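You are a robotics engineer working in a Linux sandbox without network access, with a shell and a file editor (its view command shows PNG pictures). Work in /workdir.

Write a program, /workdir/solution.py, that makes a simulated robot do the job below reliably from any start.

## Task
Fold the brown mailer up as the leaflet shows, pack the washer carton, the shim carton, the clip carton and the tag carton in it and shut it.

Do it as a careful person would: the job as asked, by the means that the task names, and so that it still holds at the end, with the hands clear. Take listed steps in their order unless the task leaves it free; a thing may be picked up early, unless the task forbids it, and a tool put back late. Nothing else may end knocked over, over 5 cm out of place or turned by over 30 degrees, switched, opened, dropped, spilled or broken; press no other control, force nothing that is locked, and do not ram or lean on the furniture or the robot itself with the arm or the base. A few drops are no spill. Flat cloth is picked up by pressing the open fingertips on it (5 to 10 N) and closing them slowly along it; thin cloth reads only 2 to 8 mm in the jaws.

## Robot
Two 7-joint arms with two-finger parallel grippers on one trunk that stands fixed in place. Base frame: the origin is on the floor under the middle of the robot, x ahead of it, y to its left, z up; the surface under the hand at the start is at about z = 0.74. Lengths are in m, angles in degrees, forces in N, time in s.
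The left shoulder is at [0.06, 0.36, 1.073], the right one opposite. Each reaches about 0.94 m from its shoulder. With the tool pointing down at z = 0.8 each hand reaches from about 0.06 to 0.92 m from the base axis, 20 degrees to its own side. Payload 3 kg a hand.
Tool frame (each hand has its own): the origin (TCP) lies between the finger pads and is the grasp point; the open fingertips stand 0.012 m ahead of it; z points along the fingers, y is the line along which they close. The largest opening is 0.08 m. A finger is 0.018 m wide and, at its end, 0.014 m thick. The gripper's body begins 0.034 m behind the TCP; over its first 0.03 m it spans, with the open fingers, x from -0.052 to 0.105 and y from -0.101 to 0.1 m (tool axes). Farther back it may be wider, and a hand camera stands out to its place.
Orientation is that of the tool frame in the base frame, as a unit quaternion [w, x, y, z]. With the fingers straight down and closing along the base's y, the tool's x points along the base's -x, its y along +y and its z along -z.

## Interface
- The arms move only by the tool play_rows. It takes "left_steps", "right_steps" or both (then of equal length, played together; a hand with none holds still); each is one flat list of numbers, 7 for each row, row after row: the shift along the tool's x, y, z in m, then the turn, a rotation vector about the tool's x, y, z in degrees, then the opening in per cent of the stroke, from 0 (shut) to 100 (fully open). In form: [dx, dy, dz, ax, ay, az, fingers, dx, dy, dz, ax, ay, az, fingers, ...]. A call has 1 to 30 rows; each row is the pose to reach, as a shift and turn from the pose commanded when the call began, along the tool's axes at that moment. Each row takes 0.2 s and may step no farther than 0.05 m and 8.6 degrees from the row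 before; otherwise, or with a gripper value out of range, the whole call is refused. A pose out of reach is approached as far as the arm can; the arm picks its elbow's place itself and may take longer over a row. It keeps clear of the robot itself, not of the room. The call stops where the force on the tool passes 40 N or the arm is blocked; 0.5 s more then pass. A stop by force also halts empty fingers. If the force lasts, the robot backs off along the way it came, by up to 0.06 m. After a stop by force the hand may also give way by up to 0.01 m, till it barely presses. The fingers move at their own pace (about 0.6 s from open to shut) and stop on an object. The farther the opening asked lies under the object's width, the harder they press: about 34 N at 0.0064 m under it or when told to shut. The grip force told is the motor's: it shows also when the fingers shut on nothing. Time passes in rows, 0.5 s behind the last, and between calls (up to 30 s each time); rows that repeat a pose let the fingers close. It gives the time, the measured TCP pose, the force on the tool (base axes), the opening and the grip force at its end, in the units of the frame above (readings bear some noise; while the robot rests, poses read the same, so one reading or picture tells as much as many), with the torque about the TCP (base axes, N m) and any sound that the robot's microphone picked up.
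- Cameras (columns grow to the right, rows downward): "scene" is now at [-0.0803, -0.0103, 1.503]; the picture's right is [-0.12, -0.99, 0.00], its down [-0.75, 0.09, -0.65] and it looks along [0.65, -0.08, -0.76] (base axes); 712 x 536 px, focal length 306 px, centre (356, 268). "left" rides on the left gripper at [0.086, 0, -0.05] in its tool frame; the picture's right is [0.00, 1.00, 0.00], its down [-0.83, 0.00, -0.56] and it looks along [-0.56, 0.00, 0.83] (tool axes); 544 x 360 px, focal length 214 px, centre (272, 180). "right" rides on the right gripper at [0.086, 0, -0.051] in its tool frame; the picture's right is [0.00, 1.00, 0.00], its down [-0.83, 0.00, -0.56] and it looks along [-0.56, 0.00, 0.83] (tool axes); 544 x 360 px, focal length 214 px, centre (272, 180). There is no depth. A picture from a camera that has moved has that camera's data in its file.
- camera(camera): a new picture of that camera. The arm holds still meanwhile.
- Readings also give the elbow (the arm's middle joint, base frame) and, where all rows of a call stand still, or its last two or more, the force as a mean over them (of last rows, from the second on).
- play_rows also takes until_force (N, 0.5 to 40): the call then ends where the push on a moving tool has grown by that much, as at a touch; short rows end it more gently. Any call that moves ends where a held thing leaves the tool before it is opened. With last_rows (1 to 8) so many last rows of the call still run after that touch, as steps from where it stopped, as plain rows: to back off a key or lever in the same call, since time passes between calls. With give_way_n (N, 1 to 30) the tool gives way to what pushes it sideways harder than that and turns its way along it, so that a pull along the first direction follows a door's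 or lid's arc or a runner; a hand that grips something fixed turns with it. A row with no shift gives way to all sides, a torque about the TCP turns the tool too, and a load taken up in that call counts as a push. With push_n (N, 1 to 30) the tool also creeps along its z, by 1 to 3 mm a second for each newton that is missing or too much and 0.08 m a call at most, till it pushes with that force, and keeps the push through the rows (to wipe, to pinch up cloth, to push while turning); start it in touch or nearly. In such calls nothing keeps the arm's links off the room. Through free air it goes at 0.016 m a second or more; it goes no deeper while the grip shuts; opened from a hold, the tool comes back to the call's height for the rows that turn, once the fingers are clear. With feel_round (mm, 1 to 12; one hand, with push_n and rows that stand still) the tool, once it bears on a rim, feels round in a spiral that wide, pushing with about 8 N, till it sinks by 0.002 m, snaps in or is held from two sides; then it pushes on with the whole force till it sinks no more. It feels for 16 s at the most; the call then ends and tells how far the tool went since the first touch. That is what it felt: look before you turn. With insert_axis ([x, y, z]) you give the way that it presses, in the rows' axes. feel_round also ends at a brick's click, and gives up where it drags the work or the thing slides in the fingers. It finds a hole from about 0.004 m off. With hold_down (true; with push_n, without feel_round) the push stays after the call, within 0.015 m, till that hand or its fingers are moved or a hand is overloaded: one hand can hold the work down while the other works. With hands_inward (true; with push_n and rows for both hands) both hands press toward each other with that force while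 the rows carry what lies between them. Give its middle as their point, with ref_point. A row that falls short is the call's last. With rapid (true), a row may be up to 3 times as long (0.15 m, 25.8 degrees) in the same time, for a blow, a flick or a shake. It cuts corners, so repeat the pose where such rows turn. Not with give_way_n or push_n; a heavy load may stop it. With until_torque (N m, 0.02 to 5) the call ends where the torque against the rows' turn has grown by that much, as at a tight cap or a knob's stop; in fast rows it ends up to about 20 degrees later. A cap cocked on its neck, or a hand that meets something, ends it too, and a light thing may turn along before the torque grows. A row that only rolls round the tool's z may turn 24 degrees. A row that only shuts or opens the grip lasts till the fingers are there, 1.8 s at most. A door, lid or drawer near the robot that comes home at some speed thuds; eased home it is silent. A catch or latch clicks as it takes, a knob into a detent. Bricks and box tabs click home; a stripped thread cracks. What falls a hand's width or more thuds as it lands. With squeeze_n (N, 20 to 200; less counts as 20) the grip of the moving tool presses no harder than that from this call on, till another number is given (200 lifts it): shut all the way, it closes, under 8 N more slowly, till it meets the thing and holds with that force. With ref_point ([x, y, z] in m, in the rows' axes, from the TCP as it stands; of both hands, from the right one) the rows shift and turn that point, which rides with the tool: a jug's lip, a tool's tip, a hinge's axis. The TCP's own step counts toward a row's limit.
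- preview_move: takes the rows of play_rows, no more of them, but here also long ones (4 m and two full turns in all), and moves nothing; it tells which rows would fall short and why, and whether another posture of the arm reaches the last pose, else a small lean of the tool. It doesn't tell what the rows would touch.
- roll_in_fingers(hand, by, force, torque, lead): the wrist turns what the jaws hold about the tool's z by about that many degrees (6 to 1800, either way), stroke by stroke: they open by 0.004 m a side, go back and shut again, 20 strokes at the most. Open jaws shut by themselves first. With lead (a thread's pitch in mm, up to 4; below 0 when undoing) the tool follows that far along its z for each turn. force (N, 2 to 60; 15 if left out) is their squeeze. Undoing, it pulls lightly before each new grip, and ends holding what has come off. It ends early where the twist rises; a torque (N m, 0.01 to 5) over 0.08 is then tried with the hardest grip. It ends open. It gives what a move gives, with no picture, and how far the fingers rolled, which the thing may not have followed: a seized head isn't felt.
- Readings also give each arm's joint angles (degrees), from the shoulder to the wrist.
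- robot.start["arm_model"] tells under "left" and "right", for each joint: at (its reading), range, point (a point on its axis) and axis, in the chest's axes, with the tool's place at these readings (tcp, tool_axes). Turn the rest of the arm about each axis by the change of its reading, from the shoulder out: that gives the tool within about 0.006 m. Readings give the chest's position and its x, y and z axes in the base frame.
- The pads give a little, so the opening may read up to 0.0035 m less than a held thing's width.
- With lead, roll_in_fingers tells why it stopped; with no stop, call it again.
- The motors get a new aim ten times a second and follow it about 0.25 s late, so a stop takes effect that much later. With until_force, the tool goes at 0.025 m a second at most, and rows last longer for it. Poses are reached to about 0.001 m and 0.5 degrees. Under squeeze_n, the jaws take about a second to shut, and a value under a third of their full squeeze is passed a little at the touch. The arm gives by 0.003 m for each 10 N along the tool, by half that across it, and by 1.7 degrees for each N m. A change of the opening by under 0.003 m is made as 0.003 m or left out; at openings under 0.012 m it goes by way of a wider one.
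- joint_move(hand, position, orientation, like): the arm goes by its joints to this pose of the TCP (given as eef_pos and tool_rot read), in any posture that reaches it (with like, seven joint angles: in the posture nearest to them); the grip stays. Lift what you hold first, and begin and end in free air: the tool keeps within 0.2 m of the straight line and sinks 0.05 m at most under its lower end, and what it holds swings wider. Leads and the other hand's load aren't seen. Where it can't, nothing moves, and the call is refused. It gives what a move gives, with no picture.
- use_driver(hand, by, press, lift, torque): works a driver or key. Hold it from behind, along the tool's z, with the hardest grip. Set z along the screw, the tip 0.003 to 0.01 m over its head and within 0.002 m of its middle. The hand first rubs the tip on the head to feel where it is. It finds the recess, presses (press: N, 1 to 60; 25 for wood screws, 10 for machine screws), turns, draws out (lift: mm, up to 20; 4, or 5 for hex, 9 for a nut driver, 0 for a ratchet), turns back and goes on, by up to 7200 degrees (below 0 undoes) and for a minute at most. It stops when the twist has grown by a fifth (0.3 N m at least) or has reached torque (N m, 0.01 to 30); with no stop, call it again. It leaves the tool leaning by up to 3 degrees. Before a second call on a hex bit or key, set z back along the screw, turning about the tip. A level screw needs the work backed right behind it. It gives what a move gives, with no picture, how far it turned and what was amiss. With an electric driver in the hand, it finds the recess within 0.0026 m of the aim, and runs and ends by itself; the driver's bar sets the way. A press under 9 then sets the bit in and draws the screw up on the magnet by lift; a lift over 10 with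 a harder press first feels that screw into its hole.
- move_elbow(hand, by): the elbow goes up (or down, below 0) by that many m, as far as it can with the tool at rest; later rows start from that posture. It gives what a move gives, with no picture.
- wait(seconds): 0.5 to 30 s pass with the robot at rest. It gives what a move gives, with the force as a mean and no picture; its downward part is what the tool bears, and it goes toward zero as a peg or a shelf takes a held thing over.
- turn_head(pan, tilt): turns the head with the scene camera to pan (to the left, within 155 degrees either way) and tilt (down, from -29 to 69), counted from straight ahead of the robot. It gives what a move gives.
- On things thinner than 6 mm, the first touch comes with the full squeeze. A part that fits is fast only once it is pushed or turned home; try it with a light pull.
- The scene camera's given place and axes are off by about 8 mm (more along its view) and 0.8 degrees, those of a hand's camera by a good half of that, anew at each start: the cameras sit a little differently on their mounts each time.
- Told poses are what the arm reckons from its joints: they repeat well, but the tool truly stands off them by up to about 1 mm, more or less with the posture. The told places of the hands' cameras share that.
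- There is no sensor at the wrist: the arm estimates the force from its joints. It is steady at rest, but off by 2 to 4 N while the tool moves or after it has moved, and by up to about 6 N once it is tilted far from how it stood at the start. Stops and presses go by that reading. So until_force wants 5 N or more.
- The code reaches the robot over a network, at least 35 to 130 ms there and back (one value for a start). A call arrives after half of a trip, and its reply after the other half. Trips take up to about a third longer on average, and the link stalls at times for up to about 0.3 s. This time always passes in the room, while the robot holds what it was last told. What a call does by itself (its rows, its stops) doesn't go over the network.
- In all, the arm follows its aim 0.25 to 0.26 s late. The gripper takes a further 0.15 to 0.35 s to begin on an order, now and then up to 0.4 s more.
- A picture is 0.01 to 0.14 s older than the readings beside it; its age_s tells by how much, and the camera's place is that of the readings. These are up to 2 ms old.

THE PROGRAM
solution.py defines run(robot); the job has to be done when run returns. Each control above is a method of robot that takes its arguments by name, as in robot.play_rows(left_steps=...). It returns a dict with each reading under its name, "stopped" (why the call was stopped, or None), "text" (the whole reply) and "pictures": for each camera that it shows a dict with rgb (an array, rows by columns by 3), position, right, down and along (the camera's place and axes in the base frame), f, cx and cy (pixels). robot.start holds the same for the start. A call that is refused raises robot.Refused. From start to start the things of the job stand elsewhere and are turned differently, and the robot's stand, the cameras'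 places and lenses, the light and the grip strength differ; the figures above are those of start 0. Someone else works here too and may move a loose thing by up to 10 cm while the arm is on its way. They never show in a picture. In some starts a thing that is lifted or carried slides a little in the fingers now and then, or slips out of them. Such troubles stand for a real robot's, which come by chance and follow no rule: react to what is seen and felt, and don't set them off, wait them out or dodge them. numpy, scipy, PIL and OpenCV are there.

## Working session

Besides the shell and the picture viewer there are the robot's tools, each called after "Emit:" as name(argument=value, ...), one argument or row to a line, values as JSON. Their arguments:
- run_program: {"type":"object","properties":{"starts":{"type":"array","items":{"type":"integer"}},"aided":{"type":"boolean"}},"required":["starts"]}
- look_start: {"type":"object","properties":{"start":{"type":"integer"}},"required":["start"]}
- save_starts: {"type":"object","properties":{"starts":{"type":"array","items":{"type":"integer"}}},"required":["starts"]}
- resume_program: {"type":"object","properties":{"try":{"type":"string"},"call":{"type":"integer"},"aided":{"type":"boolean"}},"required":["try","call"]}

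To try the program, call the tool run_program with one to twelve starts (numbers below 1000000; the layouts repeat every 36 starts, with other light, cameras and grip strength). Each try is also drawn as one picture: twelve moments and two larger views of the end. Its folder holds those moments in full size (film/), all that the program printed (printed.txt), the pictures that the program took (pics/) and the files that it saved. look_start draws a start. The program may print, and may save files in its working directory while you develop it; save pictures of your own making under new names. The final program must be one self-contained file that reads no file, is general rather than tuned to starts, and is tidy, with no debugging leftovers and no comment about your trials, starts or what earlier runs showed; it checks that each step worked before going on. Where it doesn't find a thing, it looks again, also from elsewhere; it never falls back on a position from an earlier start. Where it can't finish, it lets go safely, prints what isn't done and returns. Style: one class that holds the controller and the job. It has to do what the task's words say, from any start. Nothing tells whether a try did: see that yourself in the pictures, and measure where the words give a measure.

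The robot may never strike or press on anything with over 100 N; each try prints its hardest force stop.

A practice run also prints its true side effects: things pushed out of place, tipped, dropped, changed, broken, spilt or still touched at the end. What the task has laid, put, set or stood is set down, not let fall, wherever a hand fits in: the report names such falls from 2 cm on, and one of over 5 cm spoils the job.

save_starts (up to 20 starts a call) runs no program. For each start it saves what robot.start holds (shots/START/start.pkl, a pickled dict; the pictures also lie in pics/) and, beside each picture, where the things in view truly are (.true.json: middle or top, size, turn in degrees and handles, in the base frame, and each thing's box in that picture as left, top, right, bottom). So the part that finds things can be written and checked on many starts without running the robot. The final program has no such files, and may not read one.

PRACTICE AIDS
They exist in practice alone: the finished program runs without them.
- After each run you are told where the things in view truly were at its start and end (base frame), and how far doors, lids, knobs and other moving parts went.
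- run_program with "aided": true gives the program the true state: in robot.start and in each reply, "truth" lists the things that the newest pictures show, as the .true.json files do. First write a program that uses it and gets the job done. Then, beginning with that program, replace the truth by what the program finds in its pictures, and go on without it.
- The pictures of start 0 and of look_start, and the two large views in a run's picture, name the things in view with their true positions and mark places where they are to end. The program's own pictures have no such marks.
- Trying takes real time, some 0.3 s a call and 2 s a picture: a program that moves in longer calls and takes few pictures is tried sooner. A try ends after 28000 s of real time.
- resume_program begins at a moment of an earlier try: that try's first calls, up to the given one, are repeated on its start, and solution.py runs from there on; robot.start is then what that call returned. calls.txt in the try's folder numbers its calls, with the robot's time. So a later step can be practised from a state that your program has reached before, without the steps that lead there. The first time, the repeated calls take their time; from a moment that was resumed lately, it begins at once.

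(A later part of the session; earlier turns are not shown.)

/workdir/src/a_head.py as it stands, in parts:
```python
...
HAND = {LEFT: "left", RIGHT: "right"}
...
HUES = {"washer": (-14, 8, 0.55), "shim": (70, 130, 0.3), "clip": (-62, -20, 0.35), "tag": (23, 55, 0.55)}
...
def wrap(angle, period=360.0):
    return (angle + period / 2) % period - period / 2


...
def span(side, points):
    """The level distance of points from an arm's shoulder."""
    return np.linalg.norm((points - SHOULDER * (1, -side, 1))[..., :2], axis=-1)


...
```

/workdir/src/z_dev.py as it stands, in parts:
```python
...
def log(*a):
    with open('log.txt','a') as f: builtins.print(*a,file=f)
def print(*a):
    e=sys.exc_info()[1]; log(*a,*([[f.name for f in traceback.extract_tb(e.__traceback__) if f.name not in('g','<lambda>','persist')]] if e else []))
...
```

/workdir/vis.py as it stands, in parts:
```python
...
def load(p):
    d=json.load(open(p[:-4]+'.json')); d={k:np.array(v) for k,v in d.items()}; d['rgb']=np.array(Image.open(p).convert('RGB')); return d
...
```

```bash
cd /workdir && cat src/z_dev.py src/x2.py src/x1.py src/x3.py; cat mk.sh sm.sh lg.sh off.py res.py; ls
```

```text
import traceback, builtins, pickle, sys, copy, base64, zlib
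def log(*a):
    with open('log.txt','a') as f: builtins.print(*a,file=f)
def print(*a):
    e=sys.exc_info()[1]; log(*a,*([[f.name for f in traceback.extract_tb(e.__traceback__) if f.name not in('g','<lambda>','persist')]] if e else []))
def short(k): return ''.join(w[0] for w in k.split())
class Dev(MailerJob):
    def __init__(s,robot):
        s.T={}; s.data=[]; s.states={}; s.tag=''; super().__init__(robot); s.truth(robot.start)
    def truth(s,r):
        tr=r.get('truth') or []
        if isinstance(tr,dict): tr=tr.get('things',[])
        s.fresh={t['name'].replace('brown mailer ',''):t for t in tr} or getattr(s,'fresh',{}); s.T.update(s.fresh)
    def call(s,c,**a):
        r=super().call(c,**a); s.truth(r)
        ex={k:v for k,v in r.items() if not (k.startswith(('left_','right_','chest','head')) or 'allow a turn' in k or k in ('t','text','stopped','truth','pictures','arm_model','taken','stops so far'))}
        if ex: log('   note #%d %s:'%(s.robot.n,[f.name for f in traceback.extract_stack() if f.name not in('call','move','g','jaws','swing','look','snap')][-1]),str(ex).replace('out of reach, approached as far as the arm can','OOR').replace('; the commanded pose is now the measured one','')[:170])
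        return r
    def snap(s,cam,tag=''):
        r=s.call('camera',camera=cam); p=dict(r['pictures'][cam]); rgb=p.pop('rgb')
        s.data.append(dict(cam=cam,tag=tag,pic=p,png=cv2.imencode('.png',rgb)[1],truth=dict(s.T),tfold=s.tfold(),tint=s.tint[cam].copy(),locked=list(s.locked),n=s.robot.n,fresh=list(s.fresh),fold=dict(s.fold),origin=s.origin.copy(),yaw=s.yaw,mount=s.mount[cam].copy()))
        return r['pictures'][cam]
    def save(s): pickle.dump(s.data,open('data.pkl','wb')); open('states.txt','w').write(repr({n:{k:(base64.b64encode(zlib.compress(np.packbits(v).tobytes())) if k=='free' else v) for k,v in st.items()} for n,st in s.states.items()}))
    def true_pose(s):
        m=s.T['brown mailer']; return np.array([m['centre'][0]*1000,m['centre'][1]*1000,TABLE]),m['yaw']
    def note(s,tag,*sides):
        o=''
        for h in sides:
            p=s.measured(h); o+=f" {HAND[h][0]}:{np.round(s.local(p.p+p.R@TIP),1).tolist()} g{p.gap:.1f} F{np.round(s.force(h)@s.axes).astype(int).tolist()}"
        m=s.T.get('brown mailer')
        if m:
            a=' '.join(f"{short(k)}={v['now']:.0f}" for k,v in sorted(s.fresh.items()) if 'now' in v and abs(v['now'])>1.5)
            o+=f" | m{np.round(s.local(np.array(m['centre'])*1000)).astype(int).tolist()} {wrap(m['yaw']-s.yaw):.0f} t{m['tilt']} {a}"
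        log(f"{s.reading['t']:.0f} {tag}{o}")
    def rl(s,tag,h):
        t=s.tfold(); p=s.measured(h); a=[t.get(part(n,h),0) for n in('side','rim','lining')]
        u=98+63*np.cos(np.radians(a[0]))+7*np.cos(np.radians(a[0]+a[1]))+63.9*np.cos(np.radians(sum(a))); w=1.5+63*np.sin(np.radians(a[0]))+7*np.sin(np.radians(a[0]+a[1]))+63.9*np.sin(np.radians(sum(a)))
        log(f"{tag} {a} tab u{u:.1f} w{w:.1f} tip{np.round(s.local(p.p+p.R@TIP),1)[::2].tolist()} g{p.gap:.1f} F{np.round(s.force(h)@s.axes).astype(int).tolist()} G{s.reading[HAND[h]+'_grasp_force']} H{np.round(s.force(-h)@s.axes).astype(int).tolist()}")
    def move(s,ways,*a,**k):
        r=super().move(ways,*a,**k); f=sys._getframe(1)
        if f.f_code.co_name in s.verbose: s.rl(f'     #{s.robot.n}',next(iter(ways)))
        return r
    verbose=('lock_side',)
    def joints(s,h): log('    j',HAND[h],np.round(s.reading[HAND[h]+'_joint angles']).astype(int).tolist())
    def look(s,cam):
        return s.view_of(cam,s.snap(cam,sys._getframe(1).f_code.co_name+'<'+sys._getframe(2).f_code.co_name+'<'+sys._getframe(3).f_code.co_name+'<'+sys._getframe(4).f_code.co_name))
    def tfold(s):
        o={}
        for k in PANELS:
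            n=k.rstrip('+-'); n={'front':'front wall','back':'back wall','tuck':'tuck flap','wing':'lid wing','side':'outer wall','rim':'wall top','lining':'inner wall'}.get(n,n)
            n={'+':'right ','-':'left '}.get(k[-1],'')+n
            if n in s.T: o[k]=s.T[n]['now']
        return o
    def read_folds(s,views,ch):
        r=super().read_folds(views,ch); t=s.tfold(); log('   read',*[f"{n}={s.fold[n]:.0f}/{t.get(n,np.nan):.0f}" for n in ch]); return r
    def locate(s,views):
        try: r=super().locate(views); log(f"   locate {r:.1f} bare/agree {s.bare[0]}/{s.bare[1]} {s.err()}"); return r
        except Setback: log(f"   locate FAIL {s.bare} {s.err()}"); raise
    def match_mailer(s,v):
        r=super().match_mailer(v); log('   match %.2f'%r[0]); return r
    def persist(s,stage):
        r=super().persist(stage); s.state(''); log(f'STAGE {s.k} {r} #{s.robot.n}'); s.k+=1; return r
    k=0
    def err(s):
        if 'brown mailer' not in s.T: return ''
        o,y=s.true_pose(); return f"err{np.round((s.origin-o)@s.axes,1)[:2].tolist()} {wrap(s.yaw-y):.1f}"
    def spot_carton(s,name,view,*a):
        r=super().spot_carton(name,view,*a); t=s.T.get(name+' carton')
        if sys._getframe(1).f_code.co_name in('pick_up','search_carton'):
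            log(f"   spot {name} {r[0]:.2f}",*([np.round(r[1].p[:2]-np.array(t['centre'][:2])*1000,1),round(wrap(r[1].yaw-t['yaw'],180))] if r[1] and t else []))
        return r
def traced(name):
    f=getattr(Dev,name)
    def g(s,*a,**k):
        s.calls0=s.ncalls(); r=f(s,*a,**k); arg=[x for x in a if isinstance(x,(str,int))]
        t=s.T.get(str(arg[0])+' carton') if arg else None
        s.note(f"#{s.ncalls()} {name}{arg}->{r}"+(f" c{np.round(s.local(np.array(t['centre'])*1000)).astype(int).tolist()} {wrap(t['yaw']-s.yaw,180):.0f} t{t['tilt']}" if t else '')+(f" hold{np.round(s.hold,1).tolist()}" if s.hold else '')); s.state(name); return r
    setattr(Dev,name,g)
Dev.ncalls=lambda s:s.robot.n
def state(s,name):
    s.states[s.robot.n]={k:copy.deepcopy(getattr(s,k)) for k in 'origin yaw fold hold edge left bench free mount tint cartons sounds locked goal T'.split()}
Dev.state=state
class Counted:
    def __init__(s,r): s.r=r; s.n=0; s.start=r.start; s.Refused=r.Refused
    def __getattr__(s,k):
        def f(**a): s.n+=1; return getattr(s.r,k)(**a)
        return f
for n in 'survey slide_blank park fork_front raise_back take_wing crease_back fold_ear raise_side lock_side stow fold_tuck fold_wing clamp stand_lid shut_lid recover slide_box'.split(): traced(n)
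def restore(j,st):
    for k,v in st.items():
        if k=='free': v=np.unpackbits(np.frombuffer(zlib.decompress(base64.b64decode(v)),np.uint8))[:MAP[...,0].size].reshape(MAP.shape[:2])>0
        if k=='T': v={**v,**j.T}
        if k=='goal': v={h:shifted(j.goal[h],gap=v[h].gap) for h in v}
        setattr(j,k,v)
def run(robot):
    j=Dev(Counted(robot))
    try: main(j)
    except Setback as e: log('SETBACK',e,[f.name for f in traceback.extract_tb(e.__traceback__) if f.name!='g'][2:],'#',j.robot.n); j.snap('scene','fail'); j.note('fail',LEFT,RIGHT); j.joints(LEFT); j.joints(RIGHT)
    except Exception: log('CRASH','\n'.join(l[:160] for l in traceback.format_exc().split('\n') if '^^' not in l)[-900:])
    finally: j.save()
def main(j): j.work(j.stages())
def eye_pose(eye,z,x):
    R=frame(z,x); return Pose(np.array(eye,float)-R@np.array([86,0,-50.]),R,80)
Dev.confirm_blank=lambda s:(s.snap('left','cage'),s.snap('right','cage'))
def main(j):
    j.rest(); j.take(j.robot.turn_head(pan=0,tilt=52)); j.move({h:shifted(j.goal[h],gap=80) for h in HAND},dwell=3); j.snap('scene','survey')
    j.origin,j.yaw=j.true_pose(); m=j.origin+j.axes@[0,85,0]
    for s in HAND:
        j.swing(s,eye_pose(m+[-210,-s*40,290],-Z,-X),'down'); j.snap(HAND[s],'A')
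        j.swing(s,eye_pose(m+[-30,-s*220,290],-Z,-s*Y),'across'); j.snap(HAND[s],'B')
        n=j.T.get('knurled nut'); j.edge=round((n['centre'][0]-.138)*1000) if n else 400
        j.swing(s,eye_pose([j.edge+80,m[1]-s*60,TABLE+300],[-.56,0,-.83],-X),'down'); j.snap(HAND[s],'C'); j.rest(s)
    n=j.T['knurled nut']['centre']; j.edge=round((n[0]-.138)*1000); j.bench=max(0,n[1]*1000+410); log(j.edge,j.bench,j.origin,j.yaw)
    j.slide_blank(np.array([j.edge+90,j.bench,TABLE]),-90); j.snap('left','slid'); j.snap('right','slid'); j.note('slid',LEFT,RIGHT)
    j.rest()
    j.swing(RIGHT,eye_pose(j.origin+[0,-260,200],inward(1,20)[[1,0,2]]*[1,-1,1],-Y),'across')
    j.raise_front(); j.snap('right','front24'); j.note('pinch',LEFT); j.joints(LEFT)
    j.turn_front(24,126); j.wait(8); j.snap('right','front126'); j.note('over',LEFT); j.turn_front(126,80); j.jaws(LEFT,50); j.wait(2); j.snap('right','frontrest'); j.note('rest',LEFT)
from numpy import array,float32
def main(j):
    S={344.4: (182, {'origin': array([496.438817  ,   5.57461173, 740.        ]), 'yaw': np.float64(-90.07274409302063), 'fold': {'floor': 0.0, 'front': 90, 'back': 90.0, 'lid': -15, 'tuck': 0.0, 'front ear-': 93, 'back ear-': 96, 'wing-': 0.0, 'side-': 50.0, 'rim-': 0.0, 'lining-': 0.0, 'front tab-': 0.0, 'back tab-': 0.0, 'front ear+': 90, 'back ear+': 90, 'wing+': 0.0, 'side+': 90.0, 'rim+': 90.0, 'lining+': 90.0, 'front tab+': 0.0, 'back tab+': 0.0}, 'hold': (1, np.float64(69.35662286810948), np.float64(53.38772221159957)), 'edge': np.float64(398.81980904201987), 'left': np.float64(312.0), 'bench': 0, 'free': b'eJzt2EFugzAQBVBHLNJFVXoDjuKj2btei6P4CHTHAtl1gFRxMmPmq4lC1Pm7WOYJzOCBGKPRaDQajUajeXzatJVy/ub0QXnln8CPxliA/zDmgPC9MR3Av4G8wXij/DP5BuQtxh9BfhnmTuqG7/LgdwqdkD+5sZ24Jb16av08LyQv45ex2I5CfhkMib1jFJ8ViM+KhfiRu2MM7x3ET9xeuOsNGeTfc91/AfwpnZyfM2B89ZIJvnrJJO/ZQiP5gd/YSJ5foefw7L5J8nzusvbKs3ytAVG8w/haP6T4XDbsk0vzUbYh//I9d0Y0P4p77bKYHuFdGhC+FXerOfkJDwjfpYjwjZg/+GUtI1s9pXw6iSGvZQB6be6zka39kk9nXt5rJ/PpIrJj5lIIVsSvcYntiDTPhuHZ3IPnLpXhKy/Vyu/s1u6LR9e+cgA5nX/PpHn+61P5f8nH25Ku8v366+IjusaPFyNOwHtzc4CUXx+dKk8QNb6wDq/GB4yPf+ENyLebfI/x00vzRR0LeL8rnvozpsaXYw/m3RYfirHjFl/W8avxZR1v872YtxC/fgVL+Rm6rmOeP38oeSGfSN5ifMPx58Z8RbF8t84vR1m+AXkr5n8Ae4vssw==',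 'mount': {'scene': array([-0.18254434,  3.09158523,  4.36985964,  0.42028179,  0.23790317,
       -0.40065781]), 'left': array([-2.46301525, -5.01686604, -2.15556695, -0.28310534,  0.38399327,
        0.38379806]), 'right': array([-0.27713329,  7.57925526, 11.30898931,  0.16344943,  0.16438205,
       -0.02743038])}, 'tint': {'scene': array([0.32659863, 0.08084842, 0.        ]), 'left': array([0.36216128, 0.07417905, 0.        ]), 'right': array([0.39707884, 0.06497713, 0.        ])}, 'cartons': {'washer': Carton(p=array([708., 252., 740.]), yaw=np.float64(180.0), size=array([62., 36., 18.])), 'shim': Carton(p=array([798.76423462, 185.25464835, 740.        ]), yaw=np.float64(8.90938159060379), size=array([62., 36., 18.])), 'clip': Carton(p=array([ 484., -368.,  740.]), yaw=np.float64(180.0), size=array([62., 36., 18.])), 'tag': Carton(p=array([ 739.01850865, -229.62780256,  740.        ]), yaw=np.float64(4.435423573824417), size=array([62., 36., 18.]))}, 'sounds': '', 'locked': ['front', 'back', 'side+', 'rim+'], 'goal': {-1: Pose(p=array([429.74990036, 250.63710087, 850.81905133]), R=array([[-8.16098315e-04, -9.99999194e-01, -9.72588099e-04],
       [-6.42787092e-01,  1.26962359e-03, -7.66043826e-01],
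       [ 7.66044443e-01,  0.00000000e+00, -6.42787610e-01]]), gap=60), 1: Pose(p=array([437.35080774, -63.70704744, 794.88772221]), R=array([[-1.26962359e-03, -9.99999194e-01,  6.12322906e-17],
       [-9.99999194e-01,  1.26962359e-03, -7.77420235e-20],
       [ 0.00000000e+00, -6.12323400e-17, -1.00000000e+00]]), gap=0.0)}, 'T': {'brown mailer': {'name': 'brown mailer', 'centre': [0.497, 0.007, 0.742], 'size': [0.196, 0.118, 0.003], 'yaw': -90.0, 'tilt': 0, 'foot_top_z': [0.74, 0.743]}, 'washer carton': {'name': 'washer carton', 'centre': [0.708, 0.251, 0.749], 'size': [0.062, 0.036, 0.018], 'yaw': 1.0, 'tilt': 0, 'foot_top_z': [0.74, 0.758]}, 'inside': {'name': 'brown mailer inside', 'top': [0.501, 0.007, 0.743], 'size': [0.152, 0.091], 'yaw': -90.0}, 'shim carton': {'name': 'shim carton', 'centre': [0.801, 0.185, 0.749], 'size': [0.062, 0.036, 0.018], 'yaw': 9.0, 'tilt': 0, 'foot_top_z': [0.74, 0.758]}, 'clip carton': {'name': 'clip carton', 'centre': [0.481, -0.369, 0.749], 'size': [0.062, 0.036, 0.018], 'yaw': -180.0, 'tilt': 0, 'foot_top_z': [0.74, 0.758]}, 'tag carton': {'name': 'tag carton', 'centre': [0.739, -0.229, 0.749], 'size': [0.062, 0.036, 0.018], 'yaw': 7.0, 'tilt': 0, 'foot_top_z': [0.74, 0.758]}, 'right inner wall': {'name': 'brown mailer right inner wall', 'centre': [0.497, -0.085, 0.774], 'handles': [[0.497, -0.084, 0.751]], 'moves': 'turns', 'axis': [-1.0, 0.0, 0.0], 'pivot': [0.497, -0.085, 0.805], 'now': 90.6, 'shut_open': [90.0, 0.0]}, 'right wall top': {'name': 'brown mailer right wall top', 'centre': [0.497, -0.089, 0.805], 'moves': 'turns', 'axis': [-1.0, 0.0, 0.0], 'pivot': [0.497, -0.092, 0.805], 'now': 88.7, 'shut_open': [90.0, 0.0]}, 'knurled nut': {'name': 'knurled nut', 'centre': [0.538, -0.465, 0.749], 'size': [0.034, 0.034, 0.018], 'yaw':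 -90.0, 'tilt': 0, 'foot_top_z': [0.74, 0.758]}, 'right outer wall': {'name': 'brown mailer right outer wall', 'centre': [0.497, -0.092, 0.773], 'moves': 'turns', 'axis': [-1.0, 0.0, 0.0], 'pivot': [0.497, -0.092, 0.742], 'now': 89.6, 'shut_open': [90.0, 0.0]}, 'left inner wall': {'name': 'brown mailer left inner wall', 'centre': [0.498, 0.179, 0.81], 'handles': [[0.498, 0.196, 0.826]], 'moves': 'turns', 'axis': [1.0, 0.0, 0.0], 'pivot': [0.498, 0.157, 0.788], 'now': 1.3, 'shut_open': [90.0, 0.0]}, 'right front ear': {'name': 'brown mailer right front ear', 'centre': [0.464, -0.088, 0.772], 'handles': [[0.485, -0.089, 0.768]], 'moves': 'turns', 'axis': [0.0, 0.0, 1.0], 'pivot': [0.438, -0.088, 0.774], 'now': 89.5, 'shut_open': [90.0, 0.0]}, 'left wall top': {'name': 'brown mailer left wall top', 'centre': [0.498, 0.155, 0.786], 'moves': 'turns', 'axis': [1.0, 0.0, 0.0], 'pivot': [0.498, 0.152, 0.784], 'now': 1.3, 'shut_open': [90.0, 0.0]}, 'left outer wall': {'name': 'brown mailer left outer wall', 'centre': [0.498, 0.108, 0.773], 'moves': 'turns', 'axis': [1.0, 0.0, 0.0], 'pivot': [0.498, 0.105, 0.742], 'now': 84.2, 'shut_open': [90.0, 0.0]}, 'left front ear': {'name': 'brown mailer left front ear', 'centre': [0.465, 0.102, 0.772], 'handles': [[0.486, 0.102, 0.768]], 'moves': 'turns', 'axis': [0.0, 0.0, -1.0], 'pivot': [0.439, 0.102, 0.774], 'now': 89.7, 'shut_open': [90.0, 0.0]}, 'right back ear': {'name': 'brown mailer right back ear', 'centre': [0.53, -0.089, 0.772], 'handles': [[0.509, -0.089, 0.768]], 'moves': 'turns', 'axis': [-0.01, 0.0, -1.0], 'pivot': [0.556, -0.089, 0.774], 'now': 89.5, 'shut_open': [90.0, 0.0]}, 'clamp strap': {'name': 'clamp strap', 'centre': [0.613, -0.5, 0.746], 'size': [0.084, 0.03, 0.012], 'yaw': -90.0, 'tilt': 0, 'foot_top_z': [0.74, 0.752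]}, 'thick washer': {'name': 'thick washer', 'centre': [0.538, -0.535, 0.744], 'size': [0.026, 0.026, 0.008], 'yaw': -90.0, 'tilt': 0, 'foot_top_z': [0.74, 0.748]}, 'heel block': {'name': 'heel block', 'centre': [0.698, -0.47, 0.75], 'size': [0.024, 0.036, 0.021], 'yaw': -90.0, 'tilt': 0, 'foot_top_z': [0.74, 0.761]}, 'front wall': {'name': 'brown mailer front wall', 'centre': [0.438, 0.007, 0.773], 'moves': 'turns', 'axis': [0.0, 1.0, 0.0], 'pivot': [0.438, 0.007, 0.742], 'now': 90.0, 'shut_open': [90.0, 0.0]}, 'back wall': {'name': 'brown mailer back wall', 'centre': [0.557, 0.006, 0.773], 'moves': 'turns', 'axis': [0.0, -1.0, 0.0], 'pivot': [0.556, 0.006, 0.742], 'now': 89.5, 'shut_open': [90.0, 0.0]}, 'left back ear': {'name': 'brown mailer left back ear', 'centre': [0.523, 0.098, 0.772], 'handles': [[0.502, 0.097, 0.768]], 'moves': 'turns', 'axis': [0.02, 0.0, 1.0], 'pivot': [0.549, 0.098, 0.774], 'now': 92.8, 'shut_open': [90.0, 0.0]}, 'left lid wing': {'name': 'brown mailer left lid wing', 'centre': [0.577, 0.116, 0.86], 'handles': [[0.58, 0.138, 0.871]], 'moves': 'turns', 'axis': [0.31, 0.0, 0.95], 'pivot': [0.576, 0.092, 0.858], 'now': 0.7, 'shut_open': [90.0, 0.0]}, 'lid': {'name': 'brown mailer lid', 'centre': [0.576, 0.005, 0.859], 'moves': 'turns', 'axis': [-0.01, -1.0, 0.0], 'pivot': [0.558, 0.005, 0.805], 'now': -17.4, 'shut_open': [90.0, 0.0]}, 'right lid wing': {'name': 'brown mailer right lid wing', 'centre': [0.575, -0.104, 0.86], 'handles': [[0.578, -0.127, 0.871]], 'moves': 'turns', 'axis': [-0.31, 0.0, -0.95], 'pivot': [0.574, -0.081, 0.858], 'now': 0.1, 'shut_open': [90.0, 0.0]}, 'tuck flap': {'name': 'brown mailer tuck flap', 'centre': [0.634, 0.005, 0.889], 'handles': [[0.651, 0.005, 0.899]], 'moves': 'turns', 'axis': [0.0, -1.0, 0.0], 'pivot': [0.61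, 0.005, 0.874], 'now': 0.0, 'shut_open': [90.0, 0.0]}, 'tee bolt': {'name': 'tee bolt', 'centre': [0.698, -0.535, 0.776], 'size': [0.022, 0.022, 0.072], 'yaw': -90.0, 'tilt': 0, 'foot_top_z': [0.74, 0.812]}}})}
    j.robot.n,st=S[min(S,key=lambda t:abs(t-j.reading['t']))]
    restore(j,st)
    Dev.verbose=('lock_side',); j.side_wall(LEFT)
    
cd /workdir/src; cat [a-w]_*.py z_dev.py $1.py > ../solution.py; python3 -c "import ast;ast.parse(open('/workdir/solution.py').read())"
# sm.sh N [width]: anomalies of the last N runs
for D in $(ls -d /workdir/runs/* | tail -${1:-1}); do echo "== $(basename $D) $(tail -1 $D/calls.txt)"; python3 /workdir/sm.py $D ${2:-150}; done
# lg.sh [width] [n runs]
for D in $(ls -d /workdir/runs/* | tail -${2:-1}); do echo "== $(basename $D) $(tail -1 $D/calls.txt)"; cat $D/log.txt 2>/dev/null | cut -c1-${1:-220}; done
# offline helpers
import pickle,glob,sys,os,cv2,numpy as np
src=''.join(open(f).read() for f in sorted(glob.glob('/workdir/src/[a-w]_*.py')))
exec(compile(src,'built','exec'),globals())
def data(run):
    D=pickle.load(open(glob.glob(f'/workdir/runs/{run}')[0]+'/data.pkl','rb'))
    for d in D: d['pic']['rgb']=cv2.imdecode(d['png'],1)
    return D
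class Fake:
    start={h+k:v for h in('left','right') for k,v in(('_tool_rot',[0,0,1,0]),('_eef_pos',[0,0,1]),('_gripper_width',.08))}
def job(): return MailerJob(Fake())
def tpose(d):
    m=d['truth']['brown mailer']; return np.array([m['centre'][0]*1000,m['centre'][1]*1000,740.]),m['yaw']
# res.py RUN:CALL[,RUN:CALL...] 'code' : build a solution.py that resumes from the job state after that call
import sys,glob,os
from off import *
from numpy import array,float32
S={}
for rc in sys.argv[1].split(','):
    run,n=rc.split(':'); n=int(n); d=glob.glob(f'runs/{run}')[0]
    t=[float(l.split()[1]) for l in open(d+'/calls.txt') if l.split()[0]==str(n)][0]
    A=eval(open(d+'/states.txt').read()); S[t]=(n,A[max(k for k in A if k<=n)])
code=sys.argv[2]
if os.path.exists(code): code=open(code).read()
open('src/x3.py','w').write("from numpy import array,float32\ndef main(j):\n    S="+repr(S)+"\n    j.robot.n,st=S[min(S,key=lambda t:abs(t-j.reading['t']))]\n    restore(j,st)\n"+"".join("    "+l+"\n" for l in code.split("\n")))
os.system('sh mk.sh x3')
cal1.py
cal2.py
dump.py
e1.py
e10.py
e11.py
e12.py
e13.py
e14.py
e15.py
e16.py
e17.py
e18.py
e19.py
e2.py
e20.py
e21.py
e22.py
e23.py
e24.py
e25.py
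e26.py
e27.py
e28.py
e29.py
e3.py
e30.py
e31.py
e32.py
e4.py
e5.py
e6.py
e7.py
e8.py
e9.py
ed.py
ex.txt
fk1.py
kin.py
lay.png
lay.py
lg.sh
lib0.py
lint.py
m1.png
m2.png
mk.sh
mont.py
off.py
ovl.py
pics
r1.txt
res.py
runs
shots
shw.py
sm.py
sm.sh
solution.py
src
src_054
src_068
st1.py
st2.py
st3.py
start0
t1.py
t10.py
t11.py
t12.py
t13.py
t14.py
t15.py
t2.py
t3.py
t4.py
t5.py
t6.py
t7.py
t8.py
t9.py
vis.py
```

```bash
cd /workdir && cat > t16.py <<'EOF'
import json,glob,numpy as np
from off import *
for s in range(36):
    T={}
    for f in glob.glob(f'shots/{s}/pics/*.true.json')+glob.glob(f'shots/{s}/*.true.json'):
        d=json.load(open(f)); d=d.get('things',d) if isinstance(d,dict) else d
        for t in d: T[t['name']]=t
    m=T['brown mailer']; n=T.get('knurled nut')
    o=f"{s:2d} nut({n['centre'][0]*1000-138:.0f},{n['centre'][1]*1000:.0f})" if n else f"{s:2d} nut?"
    o+=f" m({m['centre'][0]*1000:.0f},{m['centre'][1]*1000:.0f},{m['yaw']:.0f})"
    for c in HUES:
        t=T.get(c+' carton')
        if t:
            p=np.array(t['centre'])*1000; o+=f" {c[0]}({p[0]:.0f},{p[1]:.0f},{wrap(t['yaw'],180):.0f}|{min(span(h,p) for h in HAND):.0f})"
    print(o)
EOF
python3 t16.py; ls shots/0 shots/0/pics
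```

```text
 0 nut(350,-465) m(487,-100,-85) w(525,219,-28|486) s(692,153,82|665) c(646,-391,47|587) t(691,-298,-19|634)
 1 nut(350,-465) m(471,-68,-81) w(541,259,-9|491) s(729,132,34|707) c(507,-363,49|447) t(604,-283,-39|549)
 2 nut? m(578,-107,-112) w(460,239,35|418) s(552,216,10|513) c(528,-395,-3|469) t(659,-374,-87|599)
 3 nut? m(481,-72,-106) w(428,152,50|423) s(676,182,24|641) c(451,-400,41|393) t(694,-316,32|636)
 4 nut(400,-315) m(527,123,-104) w(690,323,-43|631) s(800,296,-14|743) c(532,-225,-32|491) t(620,-138,22|602)
 5 nut(350,-415) m(513,38,-110) w(429,309,27|373) s(552,308,14|495) c(512,-276,-59|460) t(604,-276,23|550)
 6 nut(400,-315) m(538,83,-93) w(574,417,-4|517) s(660,395,-50|601) c(629,-251,-60|579) t(704,-128,-16|685)
 7 nut? m(518,-25,-111) w(465,270,-29|415) s(555,292,-22|500) c(397,-309,-82|341) t(708,-279,77|653)
 8 nut(400,-315) m(537,53,-68) w(687,337,36|627) s(503,364,20|443) c(443,-170,-85|428) t(530,-230,26|488)
 9 nut(450,-415) m(565,-26,-96) w(585,307,-53|528) s(672,283,-81|617) c(752,-299,-58|695) t(586,-351,4|526)
10 nut? m(598,19,-128) w(669,296,47|612) s(548,311,-37|490) c(732,-279,31|677) t(586,-326,-90|527)
11 nut(350,-415) m(465,3,-100) w(451,307,87|395) s(577,299,24|521) c(627,-300,13|570) t(417,-308,-77|361)
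12 nut(400,-315) m(600,134,-138) w(493,353,38|433) s(636,397,1|577) c(782,-192,8|741) t(650,-228,39|605)
13 nut(350,-415) m(533,-37,-78) w(523,298,-55|467) s(706,220,-35|661) c(406,-254,30|362) t(653,-326,48|594)
14 nut? m(547,-51,-100) w(508,280,44|455) s(696,218,-62|652) c(552,-331,-13|493) t(441,-325,-82|383)
15 nut(350,-415) m(469,-12,-88) w(535,314,84|477) s(631,207,78|591) c(517,-325,48|458) t(422,-324,-59|364)
16 nut(450,-465) m(655,-77,-151) w(874,176,67|835) s(648,186,37|613) c(510,-335,11|451) t(656,-395,-57|597)
17 nut? m(555,-46,-110) w(809,234,55|760) s(684,191,-43|646) c(456,-331,47|397) t(706,-304,-30|648)
18 nut? m(508,-20,-128) w(421,275,9|371) s(672,256,-83|621) c(662,-336,14|602) t(509,-289,-56|455)
19 nut(350,-365) m(512,-21,-74) w(397,273,-63|348) s(501,356,54|441) c(638,-276,54|584) t(749,-170,-16|715)
20 nut(400,-315) m(592,135,-94) w(625,399,59|566) s(724,418,45|667) c(568,-197,-26|534) t(724,-83,8|719)
21 nut(400,-515) m(560,-156,-89) w(611,206,44|572) s(459,178,-55|439) c(423,-363,-78|363) t(765,-331,-2|706)
22 nut(350,-415) m(476,-1,-99) w(725,264,-31|672) s(632,195,31|595) c(534,-273,-34|482) t(721,-279,-20|666)
23 nut(450,-315) m(600,75,-39) w(534,381,20|474) s(784,385,75|724) c(507,-142,-82|497) t(605,-186,12|572)
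24 nut? m(584,23,-96) w(776,284,60|720) s(516,339,-71|456) c(459,-188,-33|434) t(723,-210,-11|680)
25 nut(450,-415) m(572,-23,-81) w(752,216,18|707) s(579,316,-36|521) c(708,-303,-82|651) t(514,-381,18|454)
26 nut(350,-365) m(504,69,-55) w(517,353,26|457) s(650,313,33|592) c(745,-228,-52|698) t(476,-269,2|426)
27 nut? m(479,5,-97) w(428,274,67|378) s(640,198,5|602) c(438,-313,44|381) t(613,-329,-90|554)
28 nut(400,-415) m(528,-17,-87) w(741,211,-33|697) s(512,300,-54|456) c(502,-303,-33|446) t(697,-222,5|652)
29 nut(350,-465) m(493,-96,-89) w(396,183,30|380) s(454,273,-65|403) c(659,-284,-18|604) t(672,-363,54|612)
30 nut? m(569,63,-67) w(489,339,-19|430) s(750,295,71|693) c(516,-238,15|472) t(770,-266,39|716)
31 nut? m(507,-14,-67) w(590,320,15|532) s(677,303,54|620) c(755,-124,45|734) t(670,-287,-14|614)
32 nut(400,-415) m(552,-60,-122) w(678,296,62|621) s(707,213,-27|663) c(521,-320,61|463) t(720,-339,77|660)
33 nut(400,-465) m(562,-6,-94) w(673,165,-44|643) s(801,185,9|761) c(484,-295,-75|429) t(739,-229,7|692)
34 nut(450,-465) m(569,-68,-81) w(598,258,-57|548) s(776,220,72|730) c(495,-375,31|435) t(480,-286,4|426)
35 nut(350,-415) m(512,-67,-91) w(430,306,-19|374) s(653,312,29|595) c(427,-343,45|367) t(661,-352,-31|601)
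shots/0:
pics
start.pkl

shots/0/pics:
000_left.json
000_left.png
000_left.true.json
000_right.json
000_right.png
000_right.true.json
000_scene.json
000_scene.png
000_scene.true.json
```

```bash
cd /workdir && cat sm.py; for r in 073_start26 072_start23; do echo == $r; awk '/STAGE 6/{f=1} /STAGE 11/{f=0} f' runs/$r/log.txt | cut -c1-130; done
```

```text
import sys,re
L=open(sys.argv[1]+'/log.txt').read().split('\n'); W=int(sys.argv[2]); out=[]
mn=[int(m.group(1)) for l in L if (m:=re.search(r'locate [\d.]+ bare/agree \d+/(\d+)',l))]
for l in L:
    l=l.replace('; the commanded pose is now the measured one','').replace('the force on the tool ','').replace(' (the readings are from after the stop)','')
    if m:=re.search(r'#(\d+) lock_side\[(.*?)\]->(\w+)',l): out.append(f"lock{m[2]} #{m[1]} {m[3]} "+' '.join(re.findall(r'[lr]wt=\d+',l)))
    elif m:=re.search(r"#(\d+) stow\['(\w+)'.*?( c\[.*?t\d+) \| (m\[.*?\])",l): out.append(f"stow {m[2]} #{m[1]}{m[3]} {m[4]}")
    elif m:=re.search(r'#(\d+) shut_lid.*',l): out.append(f"shut #{m[1]} "+' '.join(re.findall(r' (l=-?\d+|tf=\d+|[lr]lw=\d+)',l)))
    elif re.search(r'Setback|SETBACK|CRASH|Error|FAIL|False #|Not done|packed and|slide_box|recover\[|take_wing',l): out.append(l[:W])
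    elif 'note' in l and 'click' not in l and not ('held thing' in l): out.append(l[:W])
    elif m:=re.search(r'spot \w+ ([\d.]+)',l):
        if float(m[1])<.8: out.append(l.strip())
    elif l.startswith('   read'):
        for n,a,b in re.findall(r'([a-z][a-z +-]*)=(-?\d+)/(-?\d+)',l[7:]):
            if abs(int(a)-int(b))>7 and 'side' not in n or (n=='lid' and int(b)>70): out.append(f'read {n} {a}/{b}')
print(' | '.join(out)); print('  least agree',min(mn) if mn else None)
== 073_start26
STAGE 6 True #235
   locate 1.8 bare/agree 0/462 err[0.8, 2.2] -0.6
   read lid=-20/-20
STAGE 7 True #247
   locate 2.4 bare/agree 0/188 err[0.8, 3.6] -0.1
   locate 1.4 bare/agree 0/402 err[0.3, 2.7] 0.3
474 #259 slide_box[]->None | m[0, -3, 1] -0 t0 lbe=90 liw=92 low=90 lwt=88 rbe=90 riw=90 row=90 rwt=89
   spot washer 0.93 [-0.9 -2.5] 0
   locate 1.9 bare/agree 7/101 err[1.4, 1.9] 0.6
   locate 1.4 bare/agree 0/216 err[0.2, 1.7] 0.5
510 #280 stow['washer', -35, 8, 11]->None c[-35, 18, 12] 1 t0 | m[0, -2, 1] -0 t0 bw=89 fw=90 lbe=90 liw=92 low=90 lwt=88 l=-21
STAGE 8 True #280
   locate 2.7 bare/agree 0/193 err[-0.6, 4.1] 0.4
   spot tag 0.96 [-0.9 -4.4] 0
   locate 3.3 bare/agree 24/128 err[-2.6, 3.2] 0.4
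   locate 2.6 bare/agree 0/188 err[1.1, 3.0] 0.8
541 #301 stow['tag', -35, -32, 4]->None c[-36, -32, 12] 0 t0 | m[-1, -3, 1] -1 t0 l=-21 riw=90 row=90 rwt=89
STAGE 9 True #301
   locate 1.6 bare/agree 0/190 err[-0.1, 3.8] 0.8
   spot shim 0.98 [-0.1 -1.1] 1
   locate 2.0 bare/agree 8/97 err[0.8, 1.4] 0.7
   locate 2.1 bare/agree 0/204 err[0.7, 1.9] 0.6
574 #322 stow['shim', 35, 8, 11]->None c[34, 16, 12] -1 t0 | m[-1, -2, 1] -1 t0 bw=89 fw=90 liw=92 low=90 lwt=88 l=-21
STAGE 10 True #322
   locate 2.4 bare/agree 0/189 err[0.0, 4.0] 0.7
   spot clip 0.90 [5.3 2.9] 1
   note #330 pick_up: {'stopped in row 4 (right hand)': "the force on the tool changed by as much as was asked; the commanded pose
587 #332 stow['clip', 35, -32, 4]->None c[306, 362, 9] 37 t0 | m[-1, -2, 1] -1 t0 l=-21
   locate 2.2 bare/agree 0/189 err[0.1, 4.0] 0.6
   spot clip 0.96 [2.5 2.7] 0
590 #337 stow['clip', 35, -32, 4]->None c[306, 362, 9] 37 t0 | m[-1, -2, 1] -1 t0 l=-21
   locate 2.3 bare/agree 0/190 err[0.1, 4.1] 0.6
   spot clip 0.87 [4.8 2.6] 0
   locate 4.2 bare/agree 25/132 err[4.4, 2.5] 0.8
   note #350 lower: {'stopped in row 2 (right hand)': 'the force on the tool passed its limit at 40 N (the readings are from after
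Setback: stopped in row 2 (right hand): the force on the tool passed its limit at 40 N (the readings are from after the stop); the
   match 0.89
   locate 7.5 bare/agree 0/414 err[-0.1, 1.9] 0.0
638 #366 recover[]->None | m[0, -2, 1] -0 t0 lbe=90 liw=92 low=90 lwt=88 rbe=90 riw=90 row=90 rwt=89
   locate 1.9 bare/agree 0/189 err[-0.4, 3.4] 0.2
   spot clip 0.84 [5.4 4.4] 1
   locate 3.7 bare/agree 15/126 err[2.9, 2.0] 0.4
   note #381 lower: {'stopped in row 2 (right hand)': "the force on the tool changed by as much as was asked; the commanded pose n
   locate 2.9 bare/agree 0/189 err[1.2, 2.4] 0.1
671 #388 stow['clip', 35, -32, 4]->None c[35, -35, 12] -1 t0 | m[-1, -2, 1] -0 t0 l=-21 rbe=90 riw=90 row=90 rwt=89
== 072_start23
STAGE 6 True #229
   locate 3.9 bare/agree 0/499 err[0.3, 3.5] -0.0
   read lid=-18/-18
STAGE 7 True #241
   locate 2.4 bare/agree 0/216 err[1.8, 4.6] -0.3
   spot washer 0.94 [-1.2 -3. ] -1
   locate 0.6 bare/agree 0/217 err[1.6, 2.8] 0.1
496 #258 stow['washer', -35, 8, 11]->None c[-36, 16, 12] -0 t0 | m[-2, -3, 1] -0 t0 bw=89 fw=90 lbe=90 liw=90 low=90 lwt=89 l=-18
STAGE 8 True #258
   locate 1.8 bare/agree 0/215 err[2.1, 4.1] -0.2
   spot tag 0.97 [ 1.1 -3.7] 0
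   locate 0.2 bare/agree 0/181 err[1.8, 2.9] 0.1
530 #277 stow['tag', -35, -32, 4]->None c[-37, -31, 12] -0 t0 | m[-2, -3, 1] -0 t0 l=-18 riw=90 row=90 rwt=89
STAGE 9 True #277
   locate 1.7 bare/agree 0/216 err[1.8, 4.1] -0.2
   spot shim 0.98 [ 2.3 -2.8] 1
   locate 2.8 bare/agree 0/215 err[1.2, 3.4] -0.1
560 #295 stow['shim', 35, 8, 11]->None c[34, 17, 12] 0 t0 | m[-1, -3, 1] 0 t0 bw=89 fw=90 lfe=90 liw=90 low=90 lwt=89 l=-18
STAGE 10 True #295
   locate 1.2 bare/agree 0/216 err[1.6, 4.3] -0.3
   spot clip 0.95 [0.4 1.8] 1
   locate 1.9 bare/agree 0/177 err[1.4, 3.2] 0.2
592 #314 stow['clip', 35, -32, 4]->None c[33, -29, 12] -0 t0 | m[-1, -3, 1] -0 t0 l=-18 riw=90 row=90 rwt=89
```

```bash
cd /workdir && cat > t17.py <<'EOF'
import re,glob,sys,numpy as np
for d in sorted(glob.glob('runs/068*')+glob.glob('runs/072*')+glob.glob('runs/073*')):
    st=0; E={}
    for l in open(d+'/log.txt'):
        if m:=re.match(r'STAGE (\d+)',l): st=int(m[1])+1
        if m:=re.search(r'locate [\d.]+ bare/agree \d+/(\d+) err\[(.*?), (.*?)\] (\S+)',l):
            g='flat' if st<1 else 'fr' if st<3 else 'ears' if st<7 else 'box3' if int(m[1])>330 else 'box1'
            E.setdefault(g,[]).append([float(m[i]) for i in(2,3,4)])
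    print(d[5:],*[f"{g}{np.round(np.median(v,0),1).tolist()}" for g,v in E.items()])
EOF
python3 t17.py
```

```text
068_start2 flat[1.6, 1.0, 0.6] fr[0.9, 0.0, 0.1] ears[0.3, 1.6, -0.3] box3[0.4, 1.8, -0.5] box1[1.7, 2.2, -0.4]
068_start20 flat[0.1, 1.1, 0.2] fr[1.0, 3.7, 0.3]
068_start33 flat[2.2, -0.2, 0.3] fr[2.3, -0.3, -0.1] ears[1.1, 2.1, 0.1] box3[1.8, 1.9, -1.2] box1[2.0, 1.9, -0.0]
068_start7 flat[-0.2, 2.0, 0.4] fr[-2.1, 2.2, 0.2] ears[-1.6, 2.0, 0.4] box3[-1.8, 1.6, -0.3] box1[-0.4, 2.8, 0.0]
072_start16 flat[0.6, 2.0, -0.0] fr[1.5, 1.7, -0.1] ears[0.1, 2.4, 0.2] box3[-0.1, 2.0, 0.4] box1[0.4, 4.8, -0.1]
072_start21 flat[-1.9, 1.8, 0.2] fr[-0.7, 2.1, 0.2] ears[-0.4, 2.0, -0.0] box3[-1.0, 2.3, 0.3] box1[1.7, 3.6, -0.1]
072_start23 flat[0.2, 2.2, 0.1] fr[1.2, 2.9, 0.3] ears[0.5, 3.0, 0.2] box3[0.2, 3.2, 0.0] box1[1.7, 3.8, -0.2]
072_start9 flat[1.4, 1.0, 0.1] fr[0.5, -0.4, 0.0] ears[0.6, -0.5, 0.1] box3[0.2, 1.1, -0.6] box1[1.2, 2.0, 0.2]
073_start12 flat[0.0, 1.0, 0.2] fr[-0.7, -0.3, 0.1] ears[-0.6, 0.2, 0.4] box3[-1.2, 0.1, 0.4] box1[0.0, 2.1, -0.2]
073_start16 flat[0.8, 1.8, 0.4] fr[1.9, 1.6, 0.3] ears[0.4, 2.0, 0.4] box3[-0.2, 1.3, 0.5] box1[0.6, 2.3, -0.4]
073_start26 flat[0.2, 1.6, 0.2] fr[1.0, 0.1, 0.5] ears[0.4, 1.6, 0.4] box3[0.2, 1.6, -0.2] box1[0.4, 3.1, 0.6]
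073_start34 flat[0.5, 0.2, -0.0]
```

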